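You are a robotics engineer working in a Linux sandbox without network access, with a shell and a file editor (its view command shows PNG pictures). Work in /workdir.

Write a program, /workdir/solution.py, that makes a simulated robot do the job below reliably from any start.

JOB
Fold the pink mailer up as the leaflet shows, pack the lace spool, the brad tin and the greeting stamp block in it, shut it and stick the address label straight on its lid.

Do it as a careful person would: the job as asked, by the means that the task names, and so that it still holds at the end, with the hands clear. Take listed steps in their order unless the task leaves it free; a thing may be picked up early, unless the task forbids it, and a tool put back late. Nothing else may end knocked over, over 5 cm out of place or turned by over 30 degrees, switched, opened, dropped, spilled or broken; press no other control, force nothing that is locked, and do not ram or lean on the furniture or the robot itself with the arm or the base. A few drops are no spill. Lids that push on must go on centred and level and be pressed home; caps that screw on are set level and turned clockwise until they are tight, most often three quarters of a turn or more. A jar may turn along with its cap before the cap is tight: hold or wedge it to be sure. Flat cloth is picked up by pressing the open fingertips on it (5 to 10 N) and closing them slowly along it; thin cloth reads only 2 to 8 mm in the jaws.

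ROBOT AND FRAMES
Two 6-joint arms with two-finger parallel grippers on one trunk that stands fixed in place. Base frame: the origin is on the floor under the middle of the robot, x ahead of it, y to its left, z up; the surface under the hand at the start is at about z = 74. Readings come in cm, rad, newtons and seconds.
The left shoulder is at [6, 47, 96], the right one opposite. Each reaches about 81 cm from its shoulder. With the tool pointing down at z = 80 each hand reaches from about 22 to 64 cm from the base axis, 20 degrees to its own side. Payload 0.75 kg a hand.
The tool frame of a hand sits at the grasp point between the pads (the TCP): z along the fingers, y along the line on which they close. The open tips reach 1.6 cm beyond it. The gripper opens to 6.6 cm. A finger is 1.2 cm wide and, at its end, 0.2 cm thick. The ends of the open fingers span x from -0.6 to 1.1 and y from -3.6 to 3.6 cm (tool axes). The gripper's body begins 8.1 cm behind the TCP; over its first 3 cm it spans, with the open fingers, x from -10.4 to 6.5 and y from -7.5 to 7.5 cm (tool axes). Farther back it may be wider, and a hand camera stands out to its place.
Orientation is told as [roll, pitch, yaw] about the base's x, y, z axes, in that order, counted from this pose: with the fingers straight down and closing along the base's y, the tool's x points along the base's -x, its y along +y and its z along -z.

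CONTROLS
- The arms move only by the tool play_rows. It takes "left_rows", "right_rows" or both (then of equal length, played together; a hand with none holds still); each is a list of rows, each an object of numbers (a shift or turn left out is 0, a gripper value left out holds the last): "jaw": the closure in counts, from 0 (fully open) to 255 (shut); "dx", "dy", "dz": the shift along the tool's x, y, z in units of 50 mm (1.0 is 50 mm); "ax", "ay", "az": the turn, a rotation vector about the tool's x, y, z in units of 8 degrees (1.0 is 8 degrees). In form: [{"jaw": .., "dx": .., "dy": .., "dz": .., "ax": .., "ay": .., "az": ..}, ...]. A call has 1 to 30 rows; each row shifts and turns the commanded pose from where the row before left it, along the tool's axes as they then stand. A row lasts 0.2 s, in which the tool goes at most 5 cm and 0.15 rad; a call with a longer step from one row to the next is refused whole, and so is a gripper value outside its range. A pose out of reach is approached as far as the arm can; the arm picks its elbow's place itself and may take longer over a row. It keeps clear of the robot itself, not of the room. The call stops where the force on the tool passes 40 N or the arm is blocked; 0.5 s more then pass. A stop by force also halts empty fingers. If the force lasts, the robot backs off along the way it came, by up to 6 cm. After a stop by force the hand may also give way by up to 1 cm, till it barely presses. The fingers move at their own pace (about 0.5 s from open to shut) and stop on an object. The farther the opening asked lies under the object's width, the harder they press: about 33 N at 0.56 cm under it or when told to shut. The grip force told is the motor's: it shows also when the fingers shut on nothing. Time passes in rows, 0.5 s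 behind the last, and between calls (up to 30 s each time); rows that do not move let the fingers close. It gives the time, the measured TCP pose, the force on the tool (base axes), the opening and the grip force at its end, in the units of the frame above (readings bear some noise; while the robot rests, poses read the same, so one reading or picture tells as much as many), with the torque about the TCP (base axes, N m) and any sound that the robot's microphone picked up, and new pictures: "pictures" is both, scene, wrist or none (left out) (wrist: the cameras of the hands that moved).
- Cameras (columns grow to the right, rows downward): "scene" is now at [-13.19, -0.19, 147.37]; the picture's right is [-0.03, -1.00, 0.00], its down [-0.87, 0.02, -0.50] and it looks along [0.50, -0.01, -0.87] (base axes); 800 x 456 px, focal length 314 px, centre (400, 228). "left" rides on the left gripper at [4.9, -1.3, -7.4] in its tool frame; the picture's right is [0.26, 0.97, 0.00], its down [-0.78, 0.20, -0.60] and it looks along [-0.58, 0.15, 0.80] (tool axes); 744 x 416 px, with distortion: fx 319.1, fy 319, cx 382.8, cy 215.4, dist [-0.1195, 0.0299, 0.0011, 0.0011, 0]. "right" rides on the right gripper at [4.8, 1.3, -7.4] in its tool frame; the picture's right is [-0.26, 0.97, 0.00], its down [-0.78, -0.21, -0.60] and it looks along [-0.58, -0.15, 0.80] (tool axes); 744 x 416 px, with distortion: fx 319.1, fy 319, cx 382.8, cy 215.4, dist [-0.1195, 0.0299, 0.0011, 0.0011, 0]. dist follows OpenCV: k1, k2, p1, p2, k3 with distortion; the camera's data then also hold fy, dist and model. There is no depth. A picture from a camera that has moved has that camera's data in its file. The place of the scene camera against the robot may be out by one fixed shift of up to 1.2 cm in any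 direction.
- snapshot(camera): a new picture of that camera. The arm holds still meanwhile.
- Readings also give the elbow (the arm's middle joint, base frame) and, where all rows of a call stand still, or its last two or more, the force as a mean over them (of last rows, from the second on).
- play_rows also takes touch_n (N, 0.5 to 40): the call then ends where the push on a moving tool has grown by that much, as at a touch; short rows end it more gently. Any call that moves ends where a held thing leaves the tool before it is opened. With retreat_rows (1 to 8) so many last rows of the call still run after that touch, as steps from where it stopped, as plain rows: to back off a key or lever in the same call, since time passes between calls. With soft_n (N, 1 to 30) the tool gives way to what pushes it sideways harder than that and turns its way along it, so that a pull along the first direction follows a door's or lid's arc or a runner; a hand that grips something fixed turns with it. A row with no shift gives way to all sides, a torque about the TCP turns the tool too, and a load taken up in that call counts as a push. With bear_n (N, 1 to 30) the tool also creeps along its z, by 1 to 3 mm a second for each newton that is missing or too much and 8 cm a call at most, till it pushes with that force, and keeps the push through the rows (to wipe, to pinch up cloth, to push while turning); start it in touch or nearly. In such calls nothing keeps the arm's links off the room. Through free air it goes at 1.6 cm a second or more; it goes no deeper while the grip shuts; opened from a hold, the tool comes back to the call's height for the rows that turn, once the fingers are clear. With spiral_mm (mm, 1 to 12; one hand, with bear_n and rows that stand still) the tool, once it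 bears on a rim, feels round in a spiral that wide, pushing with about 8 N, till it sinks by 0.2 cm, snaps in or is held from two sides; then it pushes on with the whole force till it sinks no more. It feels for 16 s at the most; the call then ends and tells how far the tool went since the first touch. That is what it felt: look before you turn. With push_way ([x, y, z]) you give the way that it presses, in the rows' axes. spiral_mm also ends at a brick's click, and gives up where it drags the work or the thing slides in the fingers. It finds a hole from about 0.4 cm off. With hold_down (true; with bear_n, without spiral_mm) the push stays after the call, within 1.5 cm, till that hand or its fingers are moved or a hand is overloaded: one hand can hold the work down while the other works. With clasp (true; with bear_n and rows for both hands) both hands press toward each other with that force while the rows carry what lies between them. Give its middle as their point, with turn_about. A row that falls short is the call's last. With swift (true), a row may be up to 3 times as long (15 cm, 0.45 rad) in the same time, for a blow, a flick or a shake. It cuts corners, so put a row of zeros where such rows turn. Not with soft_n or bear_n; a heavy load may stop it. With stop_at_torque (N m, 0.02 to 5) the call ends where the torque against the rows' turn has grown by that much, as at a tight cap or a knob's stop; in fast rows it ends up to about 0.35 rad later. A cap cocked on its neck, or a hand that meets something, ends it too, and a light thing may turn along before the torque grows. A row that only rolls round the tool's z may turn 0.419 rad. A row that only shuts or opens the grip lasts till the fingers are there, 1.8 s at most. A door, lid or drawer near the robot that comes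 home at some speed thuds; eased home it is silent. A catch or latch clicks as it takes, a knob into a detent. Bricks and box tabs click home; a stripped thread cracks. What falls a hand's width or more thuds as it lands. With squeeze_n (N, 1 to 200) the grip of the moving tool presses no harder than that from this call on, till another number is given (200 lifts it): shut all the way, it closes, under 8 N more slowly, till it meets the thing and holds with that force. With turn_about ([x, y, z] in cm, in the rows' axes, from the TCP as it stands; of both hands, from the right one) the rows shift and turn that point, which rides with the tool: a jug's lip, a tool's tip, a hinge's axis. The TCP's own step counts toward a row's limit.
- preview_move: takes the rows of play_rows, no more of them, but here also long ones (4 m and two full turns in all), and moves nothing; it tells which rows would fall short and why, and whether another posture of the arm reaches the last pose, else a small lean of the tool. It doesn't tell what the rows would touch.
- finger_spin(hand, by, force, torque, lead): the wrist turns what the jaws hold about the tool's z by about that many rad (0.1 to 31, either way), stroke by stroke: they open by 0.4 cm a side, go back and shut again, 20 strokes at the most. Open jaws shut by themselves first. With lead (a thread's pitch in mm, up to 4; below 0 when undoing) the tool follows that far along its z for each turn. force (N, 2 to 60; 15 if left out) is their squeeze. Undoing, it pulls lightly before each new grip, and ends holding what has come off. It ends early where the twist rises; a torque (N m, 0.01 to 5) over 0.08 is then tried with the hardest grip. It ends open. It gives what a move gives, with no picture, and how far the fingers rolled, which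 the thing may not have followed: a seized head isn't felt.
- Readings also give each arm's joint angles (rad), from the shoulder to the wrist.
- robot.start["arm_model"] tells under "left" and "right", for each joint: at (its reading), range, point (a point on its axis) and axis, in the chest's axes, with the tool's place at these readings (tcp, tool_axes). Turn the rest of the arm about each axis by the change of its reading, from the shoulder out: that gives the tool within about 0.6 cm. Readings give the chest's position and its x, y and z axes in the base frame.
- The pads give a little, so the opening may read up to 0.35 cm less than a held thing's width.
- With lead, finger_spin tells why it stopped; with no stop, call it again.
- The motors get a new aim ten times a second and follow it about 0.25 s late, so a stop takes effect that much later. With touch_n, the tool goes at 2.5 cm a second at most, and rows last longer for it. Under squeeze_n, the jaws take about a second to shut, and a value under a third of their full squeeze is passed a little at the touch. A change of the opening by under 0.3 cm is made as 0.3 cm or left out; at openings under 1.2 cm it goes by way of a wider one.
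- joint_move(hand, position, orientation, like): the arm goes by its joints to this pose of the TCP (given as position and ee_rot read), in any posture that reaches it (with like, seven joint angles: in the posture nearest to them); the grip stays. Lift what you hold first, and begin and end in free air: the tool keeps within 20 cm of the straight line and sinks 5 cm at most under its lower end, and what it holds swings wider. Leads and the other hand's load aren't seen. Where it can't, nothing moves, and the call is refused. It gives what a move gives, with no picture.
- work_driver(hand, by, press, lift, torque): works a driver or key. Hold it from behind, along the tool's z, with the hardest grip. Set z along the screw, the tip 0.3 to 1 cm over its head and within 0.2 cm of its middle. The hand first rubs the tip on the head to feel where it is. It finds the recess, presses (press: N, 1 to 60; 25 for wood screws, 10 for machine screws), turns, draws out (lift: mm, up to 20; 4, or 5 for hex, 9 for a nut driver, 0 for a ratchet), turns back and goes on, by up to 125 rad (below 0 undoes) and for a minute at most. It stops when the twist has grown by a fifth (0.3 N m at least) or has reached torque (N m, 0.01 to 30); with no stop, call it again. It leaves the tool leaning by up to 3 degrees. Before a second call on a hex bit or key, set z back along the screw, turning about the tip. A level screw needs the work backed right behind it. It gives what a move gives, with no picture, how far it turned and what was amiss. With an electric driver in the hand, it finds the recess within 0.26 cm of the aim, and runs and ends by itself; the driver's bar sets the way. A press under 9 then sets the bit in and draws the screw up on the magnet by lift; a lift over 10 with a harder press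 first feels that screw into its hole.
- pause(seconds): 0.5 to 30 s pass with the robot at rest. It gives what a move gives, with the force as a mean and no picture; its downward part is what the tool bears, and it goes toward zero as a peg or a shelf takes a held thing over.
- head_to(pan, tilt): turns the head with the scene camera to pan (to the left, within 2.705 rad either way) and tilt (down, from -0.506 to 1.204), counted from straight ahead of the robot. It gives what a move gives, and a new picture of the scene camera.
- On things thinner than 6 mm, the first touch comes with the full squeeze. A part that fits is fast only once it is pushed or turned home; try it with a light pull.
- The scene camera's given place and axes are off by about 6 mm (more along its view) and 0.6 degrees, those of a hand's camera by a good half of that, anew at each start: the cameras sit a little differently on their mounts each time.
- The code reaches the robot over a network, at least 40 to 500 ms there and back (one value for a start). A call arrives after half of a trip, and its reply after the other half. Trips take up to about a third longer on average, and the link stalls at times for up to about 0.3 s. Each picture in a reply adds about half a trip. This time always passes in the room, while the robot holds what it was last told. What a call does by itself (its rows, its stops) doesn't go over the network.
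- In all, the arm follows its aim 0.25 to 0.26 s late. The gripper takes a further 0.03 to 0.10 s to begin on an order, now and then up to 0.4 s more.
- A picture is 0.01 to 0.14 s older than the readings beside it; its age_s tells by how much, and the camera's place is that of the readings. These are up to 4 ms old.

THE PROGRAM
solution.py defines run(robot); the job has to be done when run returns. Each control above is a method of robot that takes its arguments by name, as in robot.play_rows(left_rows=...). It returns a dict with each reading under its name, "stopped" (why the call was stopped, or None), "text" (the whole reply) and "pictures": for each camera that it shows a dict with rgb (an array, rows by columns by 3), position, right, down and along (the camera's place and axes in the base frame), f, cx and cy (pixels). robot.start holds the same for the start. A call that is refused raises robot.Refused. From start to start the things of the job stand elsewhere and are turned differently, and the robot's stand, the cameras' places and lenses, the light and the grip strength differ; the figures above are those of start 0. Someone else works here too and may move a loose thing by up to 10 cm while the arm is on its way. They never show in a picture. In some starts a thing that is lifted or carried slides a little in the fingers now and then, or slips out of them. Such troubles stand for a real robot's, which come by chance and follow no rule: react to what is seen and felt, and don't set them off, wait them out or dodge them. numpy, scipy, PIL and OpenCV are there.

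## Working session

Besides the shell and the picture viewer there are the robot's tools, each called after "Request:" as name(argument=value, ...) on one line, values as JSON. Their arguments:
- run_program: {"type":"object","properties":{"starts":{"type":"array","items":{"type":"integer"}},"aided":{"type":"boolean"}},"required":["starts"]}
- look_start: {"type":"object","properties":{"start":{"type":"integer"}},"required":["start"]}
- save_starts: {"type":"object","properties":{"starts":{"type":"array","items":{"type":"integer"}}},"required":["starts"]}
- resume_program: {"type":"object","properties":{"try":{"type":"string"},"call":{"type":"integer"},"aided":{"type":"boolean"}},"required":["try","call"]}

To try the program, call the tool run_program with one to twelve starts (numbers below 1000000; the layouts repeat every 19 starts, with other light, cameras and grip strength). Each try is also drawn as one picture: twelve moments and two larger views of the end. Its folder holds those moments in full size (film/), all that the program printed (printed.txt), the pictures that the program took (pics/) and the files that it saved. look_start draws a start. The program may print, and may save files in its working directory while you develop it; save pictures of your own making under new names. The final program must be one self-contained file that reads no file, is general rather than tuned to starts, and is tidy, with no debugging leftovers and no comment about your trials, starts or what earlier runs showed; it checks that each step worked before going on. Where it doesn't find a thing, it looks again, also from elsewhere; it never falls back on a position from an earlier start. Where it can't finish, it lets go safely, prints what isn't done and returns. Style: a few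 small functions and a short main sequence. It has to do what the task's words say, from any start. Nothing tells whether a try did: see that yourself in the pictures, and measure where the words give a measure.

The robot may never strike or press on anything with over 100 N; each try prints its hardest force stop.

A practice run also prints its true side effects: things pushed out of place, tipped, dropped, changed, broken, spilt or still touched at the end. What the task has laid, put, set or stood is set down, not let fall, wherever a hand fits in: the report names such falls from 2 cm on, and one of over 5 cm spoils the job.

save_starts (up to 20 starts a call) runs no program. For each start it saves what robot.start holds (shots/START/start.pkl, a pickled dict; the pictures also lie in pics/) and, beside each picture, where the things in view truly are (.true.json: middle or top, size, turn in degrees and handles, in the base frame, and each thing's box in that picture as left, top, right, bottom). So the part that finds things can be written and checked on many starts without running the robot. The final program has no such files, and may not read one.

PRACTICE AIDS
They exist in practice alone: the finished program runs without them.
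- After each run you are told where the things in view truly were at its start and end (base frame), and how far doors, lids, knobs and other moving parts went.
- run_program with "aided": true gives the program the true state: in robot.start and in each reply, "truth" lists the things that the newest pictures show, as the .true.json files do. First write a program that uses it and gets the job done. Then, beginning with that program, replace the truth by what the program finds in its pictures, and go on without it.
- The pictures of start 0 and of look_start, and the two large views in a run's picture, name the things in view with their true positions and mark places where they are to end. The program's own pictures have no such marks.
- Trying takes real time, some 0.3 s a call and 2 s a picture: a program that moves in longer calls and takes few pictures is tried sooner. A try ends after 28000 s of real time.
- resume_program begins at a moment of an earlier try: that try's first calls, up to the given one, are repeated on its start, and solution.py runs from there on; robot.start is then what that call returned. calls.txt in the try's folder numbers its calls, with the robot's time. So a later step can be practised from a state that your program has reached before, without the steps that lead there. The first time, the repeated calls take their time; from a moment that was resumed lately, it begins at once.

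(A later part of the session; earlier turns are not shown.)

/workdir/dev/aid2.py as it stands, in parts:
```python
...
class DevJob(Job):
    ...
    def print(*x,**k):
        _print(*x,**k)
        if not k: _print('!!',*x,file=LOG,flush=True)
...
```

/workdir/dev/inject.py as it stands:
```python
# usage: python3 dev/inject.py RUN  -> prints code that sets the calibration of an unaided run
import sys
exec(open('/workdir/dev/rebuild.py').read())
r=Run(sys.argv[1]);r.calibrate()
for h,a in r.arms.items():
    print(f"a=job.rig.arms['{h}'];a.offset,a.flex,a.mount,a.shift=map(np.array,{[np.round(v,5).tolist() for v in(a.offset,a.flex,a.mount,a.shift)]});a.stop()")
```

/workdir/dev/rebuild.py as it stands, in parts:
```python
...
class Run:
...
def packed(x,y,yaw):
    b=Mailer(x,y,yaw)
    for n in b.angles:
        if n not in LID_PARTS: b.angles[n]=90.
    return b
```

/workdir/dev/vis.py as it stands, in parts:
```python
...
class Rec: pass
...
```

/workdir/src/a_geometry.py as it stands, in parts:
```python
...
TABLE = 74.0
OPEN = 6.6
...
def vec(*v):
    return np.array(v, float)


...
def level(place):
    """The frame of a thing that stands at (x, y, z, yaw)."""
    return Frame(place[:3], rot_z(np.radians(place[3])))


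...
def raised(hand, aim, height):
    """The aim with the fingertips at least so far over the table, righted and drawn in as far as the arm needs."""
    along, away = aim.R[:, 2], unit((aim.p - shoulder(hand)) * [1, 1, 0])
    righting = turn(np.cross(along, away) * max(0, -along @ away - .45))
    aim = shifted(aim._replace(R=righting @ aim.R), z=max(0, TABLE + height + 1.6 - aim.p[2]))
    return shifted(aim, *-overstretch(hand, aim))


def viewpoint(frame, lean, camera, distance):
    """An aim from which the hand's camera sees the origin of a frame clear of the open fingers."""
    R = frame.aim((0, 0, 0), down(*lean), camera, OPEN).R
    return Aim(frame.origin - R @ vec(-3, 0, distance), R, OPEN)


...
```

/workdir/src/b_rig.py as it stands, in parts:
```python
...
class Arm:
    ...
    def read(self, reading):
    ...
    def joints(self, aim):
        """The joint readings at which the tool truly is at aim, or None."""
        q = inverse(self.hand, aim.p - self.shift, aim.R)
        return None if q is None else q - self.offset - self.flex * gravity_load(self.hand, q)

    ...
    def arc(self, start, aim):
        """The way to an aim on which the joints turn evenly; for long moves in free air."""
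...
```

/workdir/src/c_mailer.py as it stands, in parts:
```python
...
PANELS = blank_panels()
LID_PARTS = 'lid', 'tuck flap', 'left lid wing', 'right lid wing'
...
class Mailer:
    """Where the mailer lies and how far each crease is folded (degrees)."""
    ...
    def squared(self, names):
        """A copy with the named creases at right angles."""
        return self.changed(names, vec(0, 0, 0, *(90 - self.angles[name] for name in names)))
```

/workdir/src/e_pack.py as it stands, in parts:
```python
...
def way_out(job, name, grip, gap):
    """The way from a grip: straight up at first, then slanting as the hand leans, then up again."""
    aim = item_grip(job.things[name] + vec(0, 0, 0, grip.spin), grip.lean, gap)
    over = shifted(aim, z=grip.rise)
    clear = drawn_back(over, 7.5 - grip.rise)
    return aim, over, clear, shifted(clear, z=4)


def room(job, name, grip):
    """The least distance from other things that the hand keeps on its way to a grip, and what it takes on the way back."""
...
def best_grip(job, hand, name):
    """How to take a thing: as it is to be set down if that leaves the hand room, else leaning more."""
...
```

View /workdir/v/a134.png

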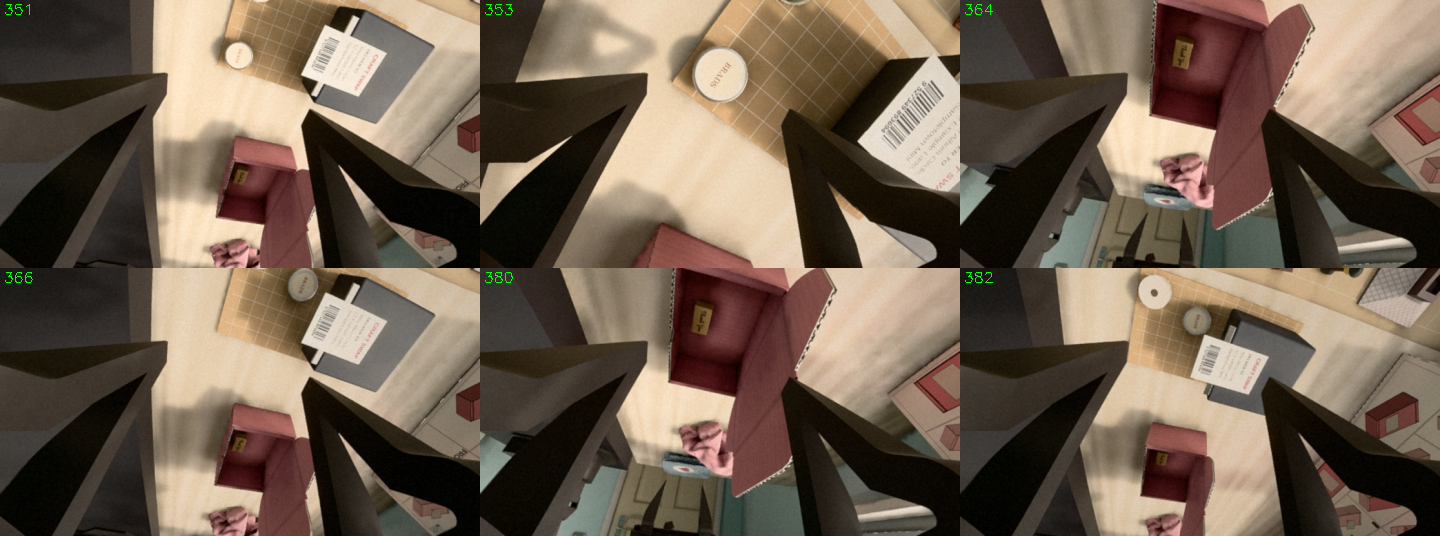

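View /workdir/v/a.png

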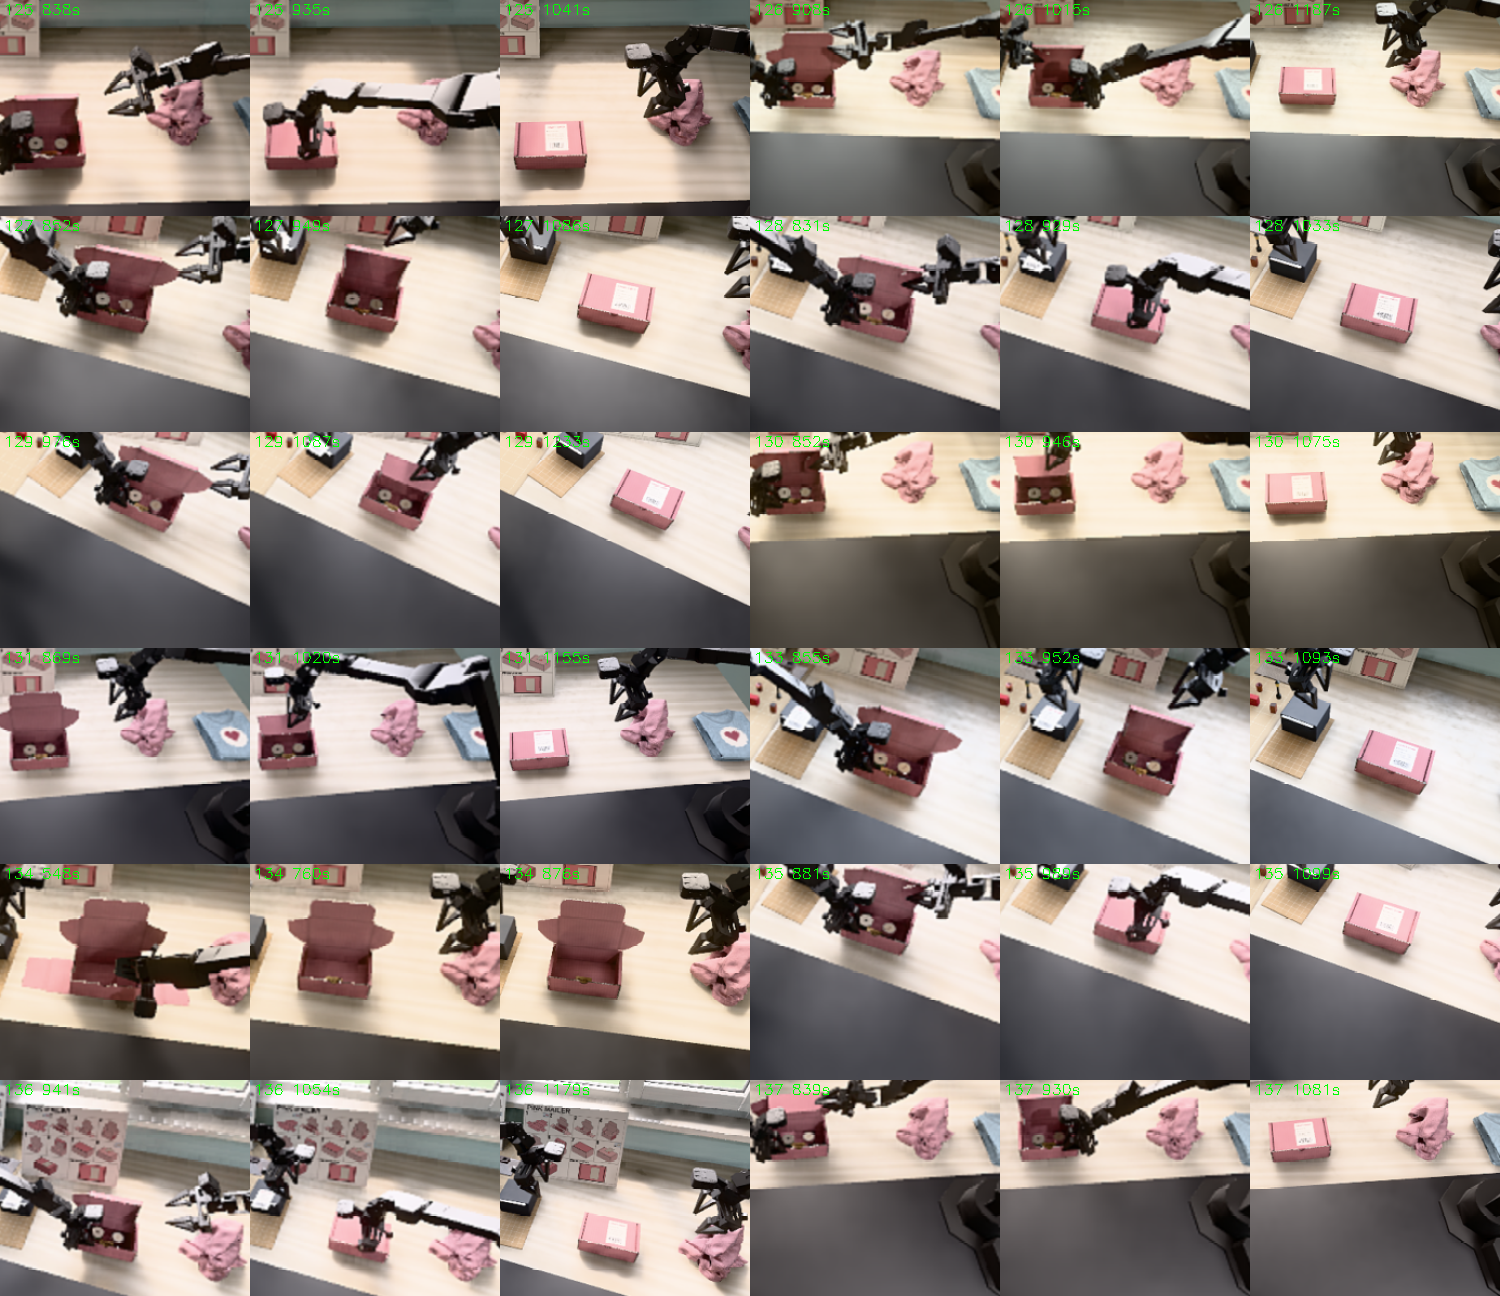

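```bash
cd /workdir; sed -n 300,328p runs/112_start134/calls.txt | tr '\n' ';'; echo; cat dev/mk3.sh; python3 dev/inject.py 112_start134 > /tmp/cal.txt; cat > /tmp/h2.py <<'E'
exec(open('/workdir/dev/rebuild.py').read())
r=Run('112_start134')
job=Rec();job.rig=Rec();job.rig.arms=r.arms
exec(open('/tmp/cal.txt').read())
job.box=packed(37.9,-.2,-91)
job.things={'label':vec(41.7,28.3,82,-94),'lace spool':vec(30.2,33.8,74.5,0),'brad tin':vec(36.6,31.4,74.5,0),'stamp block':vec(35.5,-.1,74.3,-91)}
g=best_grip(job,'left','brad tin');print(g,room(job,'brad tin',g))
arm=r.arms['left']
aim=way_out(job,'brad tin',g,OPEN)[2]
start=viewpoint(level((36.6,31.4,TABLE,0)),(0,0),(0,1,0),25)
over=raised('left',aim,13)
for a in arm.arc(start,over)[::3]+[over,aim,*way_out(job,'brad tin',g,OPEN)]: print(a.p,a.R[:,2],arm.joints(a))
E
python3 /tmp/h2.py; sed -n 175,230p src/a_geometry.py
```

```text
300 748.3 s play_rows;301 749.5 s play_rows;302 755.1 s play_rows;303 755.4 s snapshot;304 759.8 s play_rows;305 760.1 s snapshot;306 763.4 s play_rows;307 763.6 s snapshot;308 765.2 s play_rows;309 767.2 s play_rows;310 770.2 s play_rows;311 771.3 s play_rows;312 772.4 s play_rows;313 774.0 s play_rows;314 777.2 s play_rows;315 777.5 s snapshot;316 778.0 s snapshot;317 780.7 s play_rows;318 781.0 s snapshot;319 783.8 s play_rows;320 784.1 s snapshot;321 791.9 s play_rows;322 794.8 s play_rows;323 795.8 s play_rows;324 796.8 s play_rows;325 798.6 s play_rows;326 799.6 s play_rows;327 800.6 s joint_move;328 807.5 s play_rows;
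# usage: sh dev/mk3.sh 'code for go(job)' [RUN CALL]
cd /workdir; cat src/[a-g]_*.py dev/aid2.py > solution.py
python3 - "$@" >> solution.py <<'EOP'
import sys,pickle,textwrap
a=sys.argv
if len(a)>2: print('N0=%s\nSTATE=%r'%(a[3],pickle.load(open(f'runs/{a[2]}/states.pkl','rb'))[int(a[3])]))
else: print('N0=0;STATE=None')
print(f'''
def go(job):
    L,R='left','right'
{textwrap.indent(a[1],'    ')}
def run(robot):
    job=DevJob(robot,STATE,N0)
    try: go(job)
    except Exception:
        import traceback;say(traceback.format_exc()[-900:])
    job.tap.save()
''')
EOP
python3 -c "compile(open('solution.py').read(),'s','exec')"
Grip(width=4, depth=4, spin=240, lean=np.int64(34), rise=np.int64(3)) 0.8759118194681095
[36.58 34.2  98.57] [ 0.01 -0.01 -1.  ] [ 0.38 -0.07  1.9   0.05  1.29 -1.07]
[36.51 33.65 97.33] [ 0.05 -0.05 -1.  ] [ 0.39 -0.08  1.96  0.07  1.2  -0.73]
[36.38 33.15 96.16] [ 0.09 -0.09 -0.99] [ 0.39 -0.1   2.03  0.1   1.1  -0.39]
[36.21 32.73 95.06] [ 0.13 -0.13 -0.98] [ 0.39 -0.11  2.09  0.12  1.   -0.05]
[36.   32.39 94.03] [ 0.17 -0.16 -0.97] [ 0.4  -0.13  2.15  0.14  0.9   0.29]
[35.76 32.14 93.07] [ 0.21 -0.19 -0.96] [ 0.4  -0.14  2.21  0.17  0.81  0.63]
[35.49 31.99 92.18] [ 0.25 -0.21 -0.94] [ 0.4  -0.16  2.27  0.19  0.71  0.97]
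[35.18 31.96 91.36] [ 0.29 -0.24 -0.93] [ 0.41 -0.17  2.34  0.22  0.61  1.31]
[34.84 32.04 90.61] [ 0.34 -0.25 -0.91] [ 0.41 -0.19  2.4   0.24  0.52  1.65]
[34.47 32.24 89.93] [ 0.38 -0.27 -0.89] [ 0.41 -0.2   2.46  0.27  0.42  1.99]
[34.06 32.57 89.32] [ 0.42 -0.28 -0.86] [ 0.42 -0.22  2.52  0.3   0.32  2.33]
[33.62 33.03 88.77] [ 0.47 -0.28 -0.84] [ 0.42 -0.23  2.58  0.33  0.23  2.66]
[33.47 33.21 88.6 ] [ 0.48 -0.28 -0.83] [ 0.42 -0.24  2.61  0.34  0.19  2.77]
[33.47 33.21 82.87] [ 0.48 -0.28 -0.83] [0.42 0.   2.67 2.74 0.14 0.36]
[35.65 31.95 76.14] [ 0.48 -0.28 -0.83] [0.43 0.36 2.58 3.06 0.4  0.05]
[35.65 31.95 79.14] [ 0.48 -0.28 -0.83] [0.43 0.22 2.59 3.   0.27 0.11]
[33.47 33.21 82.87] [ 0.48 -0.28 -0.83] [0.42 0.   2.67 2.74 0.14 0.36]
[33.47 33.21 86.87] [ 0.48 -0.28 -0.83] [ 0.42 -0.17  2.63  0.58  0.11  2.53]
def forward(hand, q):
    return arm_chain(hand, q)[2:4]


def inverse(hand, p, R):
    """Joint angles for a tool pose, or None where it is out of reach."""
    m, upper = SIGN[hand], np.linalg.norm(UPPER_ARM)
    w = p - HAND_LENGTH * R[:, 2] - shoulder(hand)
    bend = (w @ w - upper ** 2 - FOREARM ** 2) / (2 * upper * FOREARM)
    if abs(bend) > 1:
        return None
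    bend, crank = np.arccos(bend), np.arctan2(UPPER_ARM[0], UPPER_ARM[2])
    waist = np.arctan2(w[1], w[0])
    lift = np.arctan2(np.hypot(w[0], w[1]), w[2]) - crank
    lift -= np.arctan2(FOREARM * np.sin(bend), upper + FOREARM * np.cos(bend))
    M = (rot_z(waist) @ rot_y(lift + bend + crank)).T @ R
    q = vec(m * waist, lift, bend + crank, m * np.arctan2(M[1, 2], M[0, 2]),
            np.arccos(np.clip(M[2, 2], -1, 1)), m * np.arctan2(M[2, 1], -M[2, 0]))
    return q if (q > JOINT_LOW).all() and (q < JOINT_HIGH).all() else None


def pushing(hand, aim, force):
    """The aim beyond a touch at which the soft joints press there with the fingertips with a force (N)."""
    q = inverse(hand, aim.p, aim.R)
    if q is None:
        return aim
    elbow, wrist, p, R, axes = arm_chain(hand, q)
    levers = p + 1.6 * R[:, 2] - np.array([shoulder(hand), shoulder(hand), elbow, wrist, wrist, wrist])
    give = (np.cross(levers / 100, force) * axes).sum(1) / STIFFNESS
    return Aim(*forward(hand, q + give / max(1, np.linalg.norm(forward(hand, q + give)[0] - p) / FARTHEST_PUSH)), aim.gap)


def gravity_load(hand, q):
    """Rough torque (N m) that the arm's weight puts on each joint."""
    elbow, wrist, _, R, axes = arm_chain(hand, q)
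    pivots = np.array([shoulder(hand), shoulder(hand), elbow, wrist, wrist, wrist])
    load = np.zeros(6)
    for centre, mass, last in (((pivots[0] + elbow) / 2, .8, 2), ((elbow + wrist) / 2, .7, 3),
                               (wrist + 8 * R[:, 2], .9, 6)):
        arm = (centre - pivots[:last]) / 100
        load[:last] += 9.81 * mass * (arm[:, 0] * axes[:last, 1] - arm[:, 1] * axes[:last, 0])
    return load


def hand_parts(gap):
    """Points all over the two fingers, the rail, the motor and the camera of a hand, in its tool frame."""
    across, out, depth = np.mgrid[-1:1:3j, 0:1:2j, 0:9.7:20j].reshape(3, -1)
    thickness = gap / 2 + out * np.minimum(.2 + .32 * depth, 2.6)
    fingers = [np.column_stack([.25 + across * (.45 + .27 * depth), s * thickness, 1.6 - depth]) for s in (-1, 1)]
    blocks = (-3, 3, -7.5, 7.5, -12, -8.1), (-10.4, -3, -2.6, 2.6, -15, -10), (3, 6.5, -3.6, 3.6, -11, -6.8)
    return fingers + [np.mgrid[a:b:6j, c:d:11j, e:f:2j].reshape(3, -1).T for a, b, c, d, e, f in blocks]
```

```bash
cd /workdir; cat > /tmp/st134.txt <<'E'
job.place=vec(38,0,-90);job.box=Mailer(37.9,-.2,-91).squared([n for n in PANELS if n not in LID_PARTS and n!='base']);job.unsure={'back wall':3};job.parked={R};job.height=13
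job.things={'label':vec(41.7,28.3,82,-94),'lace spool':vec(30.2,33.8,74.5,0),'brad tin':vec(36.6,31.4,74.5,0),'stamp block':vec(35.5,-.1,74.3,-91)}
E
grep -n "def squared" -A8 src/c_mailer.py; grep -n "def steps" -A14 dev/aid2.py
sh dev/mk3.sh "$(cat /tmp/cal.txt /tmp/st134.txt)
find(job,'brad tin');g=best_grip(job,L,'brad tin');print(job.things['brad tin'],g)
try: job.travel(L,way_out(job,'brad tin',g,OPEN)[2])
except Failed as e: print(e)
print(job.rig.reply['stopped'],job.rig.reply['text'][:500],job.rig.reply['left_joint angles'])" && echo built
```

```text
93:    def squared(self, names):
94-        """A copy with the named creases at right angles."""
95-        return self.changed(names, vec(0, 0, 0, *(90 - self.angles[name] for name in names)))
93:def steps(job,a=0,b=99):
94-    global print
95-    def print(*x,**k):
96-        _print(*x,**k)
97-        if not k: _print('!!',*x,file=LOG,flush=True)
98-    for k,step in list(enumerate(STEPS))[a:b]:
99-        job.tap.keep();say(f'== {k} {step[0]} from call {job.tap.n}')
100-        if not carry_out(job,*step): print('NOT DONE',step[0]);return
101-    say(f'== end at call {job.tap.n}')
102-_see_label=see_label
103-def see_label(*a):
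104-    r=_see_label(*a);say('  note',r);return r
built
```

Request:
resume_program(try="112_start134", call=320, aided=true)

```text
start 134: the program ran to its end; ended at 799 s after 6 calls; force stops 0; side effects: none; picture: runs/113_start134/film.png
truly, at the start (base frame, cm): pink mailer middle [33.2, -6.1, 74.1], turned -127.0 degrees; lace spool middle [30.2, 33.8, 75.3], turned 86.0 degrees; pink mailer inside top [33.5, -6.4, 74.3], turned -127.0 degrees; brad tin middle [29.5, 24.4, 75.3], turned -94.0 degrees; greeting stamp block middle [34.8, 28.7, 75.3], turned -94.0 degrees; address label middle [41.7, 28.2, 82.0], turned -94.0 degrees; pink mailer left outer wall middle [40.8, 3.8, 74.1], turned to -0.0 degrees (shut 90.0, open 0.0); pink mailer front wall middle [26.2, -0.8, 74.1], turned to 0.0 degrees (shut 90.0, open 0.0); pink mailer left front ear middle [33.3, 8.3, 74.1], turned to -0.0 degrees (shut 90.0, open 0.0); pink mailer left wall top middle [42.9, 6.6, 74.1], turned to 0.0 degrees (shut 90.0, open 0.0); pink mailer back wall middle [40.2, -11.5, 74.1], turned to -0.0 degrees (shut 90.0, open 0.0); pink mailer left back ear middle [47.1, -2.3, 74.1], turned to 0.0 degrees (shut 90.0, open 0.0); pink mailer left inner wall middle [45.0, 9.3, 74.1], turned to 0.0 degrees (shut 90.0, open 0.0); pink mailer right outer wall middle [25.6, -16.1, 74.1], turned to -0.0 degrees (shut 90.0, open 0.0); label feeder middle [45.7, 27.9, 78.2], turned -94.0 degrees; pink mailer right back ear middle [33.1, -20.5, 74.1], turned to 0.0 degrees (shut 90.0, open 0.0)
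truly, at the end (base frame, cm): pink mailer middle [37.9, -0.2, 74.1], turned -91.0 degrees; lace spool middle [30.2, 33.8, 75.3], turned 86.0 degrees; pink mailer inside top [38.3, -0.2, 74.3], turned -91.0 degrees; brad tin middle [36.6, 31.4, 75.3], turned -93.0 degrees; greeting stamp block middle [35.5, -0.1, 75.1], turned -91.0 degrees; address label middle [41.7, 28.3, 82.0], turned -94.0 degrees; brown project board middle [39.7, 28.4, 74.2], turned -94.0 degrees; pink mailer right lid wing middle [43.5, -10.8, 86.0], turned to 0.1 degrees (shut 90.0, open 0.0); label feeder middle [45.8, 28.0, 78.2], turned -94.0 degrees; brick chimney middle [45.5, 41.5, 75.7], turned -82.0 degrees; pink mailer right wall top middle [37.8, -9.3, 80.5], turned to 87.2 degrees (shut 90.0, open 0.0); pink mailer right outer wall middle [37.8, -9.6, 77.3], turned to 89.6 degrees (shut 90.0, open 0.0); pink mailer right inner wall middle [37.8, -8.9, 77.4], turned to 92.2 degrees (shut 90.0, open 0.0); pink mailer right back ear middle [41.0, -9.3, 77.2], turned to 89.5 degrees (shut 90.0, open 0.0); pink mailer right front ear middle [34.7, -9.2, 77.2], turned to 89.5 degrees (shut 90.0, open 0.0); little street lamp middle [52.0, 43.0, 77.8], turned 90.0 degrees
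truly, parts that move: pink mailer left outer wall turns from 90 (shut) to 0 (open) degrees: -0 at the start, -0 to 90.4 on the way, 89.6 at the end; pink mailer front wall turns from 90 (shut) to 0 (open) degrees: 0 at the start, 0 to 155.1 on the way, 90.3 at the end; pink mailer left front ear turns from 90 (shut) to 0 (open) degrees: -0 at the start, -59.2 to 151.2 on the way, 89.5 at the end; pink mailer left wall top turns from 90 (shut) to 0 (open) degrees: 0 at the start, 0 to 98.1 on the way, 85.6 at the end; pink mailer back wall turns from 90 (shut) to 0 (open) degrees: -0 at the start, -0 to 90.6 on the way, 90 at the end; pink mailer left back ear turns from 90 (shut) to 0 (open) degrees: 0 at the start, 0 to 155.7 on the way, 89.5 at the end; pink mailer left inner wall turns from 90 (shut) to 0 (open) degrees: 0 at the start, 0 to 109.6 on the way, 93.8 at the end; pink mailer right outer wall turns from 90 (shut) to 0 (open) degrees: -0 at the start, -0 to 90.4 on the way, 89.6 at the end
[36.58 31.78 74.5   0.  ] Grip(width=4, depth=4, spin=240, lean=np.int64(34), rise=np.int64(3))
the left arm was stopped on its way
None time: 799.1
left_position: [33.29, 33.7, 85.04]
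left_ee_rot: [0.021, 0.581, 2.649]
left_ft_force: [-0.3, 0.5, 0.2]
left_moment: [-0.05, 0.05, -0.13]
left_gripper_width: 6.61
left_finger_force: 0.1
left_joint angles: [0.412, -0.113, 0.0, 2.656, 1.265, 0.068, 1.808]
left_elbow: [8.3, 45.99, 126.51]
left hand out of reach, approached as far as the arm can: row 9 (row 9: the arm can't take that pose from this posture; short by 0.6 cm and 0.0 rad)
right_position: [38.06, -23.09, 94.43]
right_ee_rot:  [0.412, -0.113, 0.0, 2.656, 1.265, 0.068, 1.808]
```

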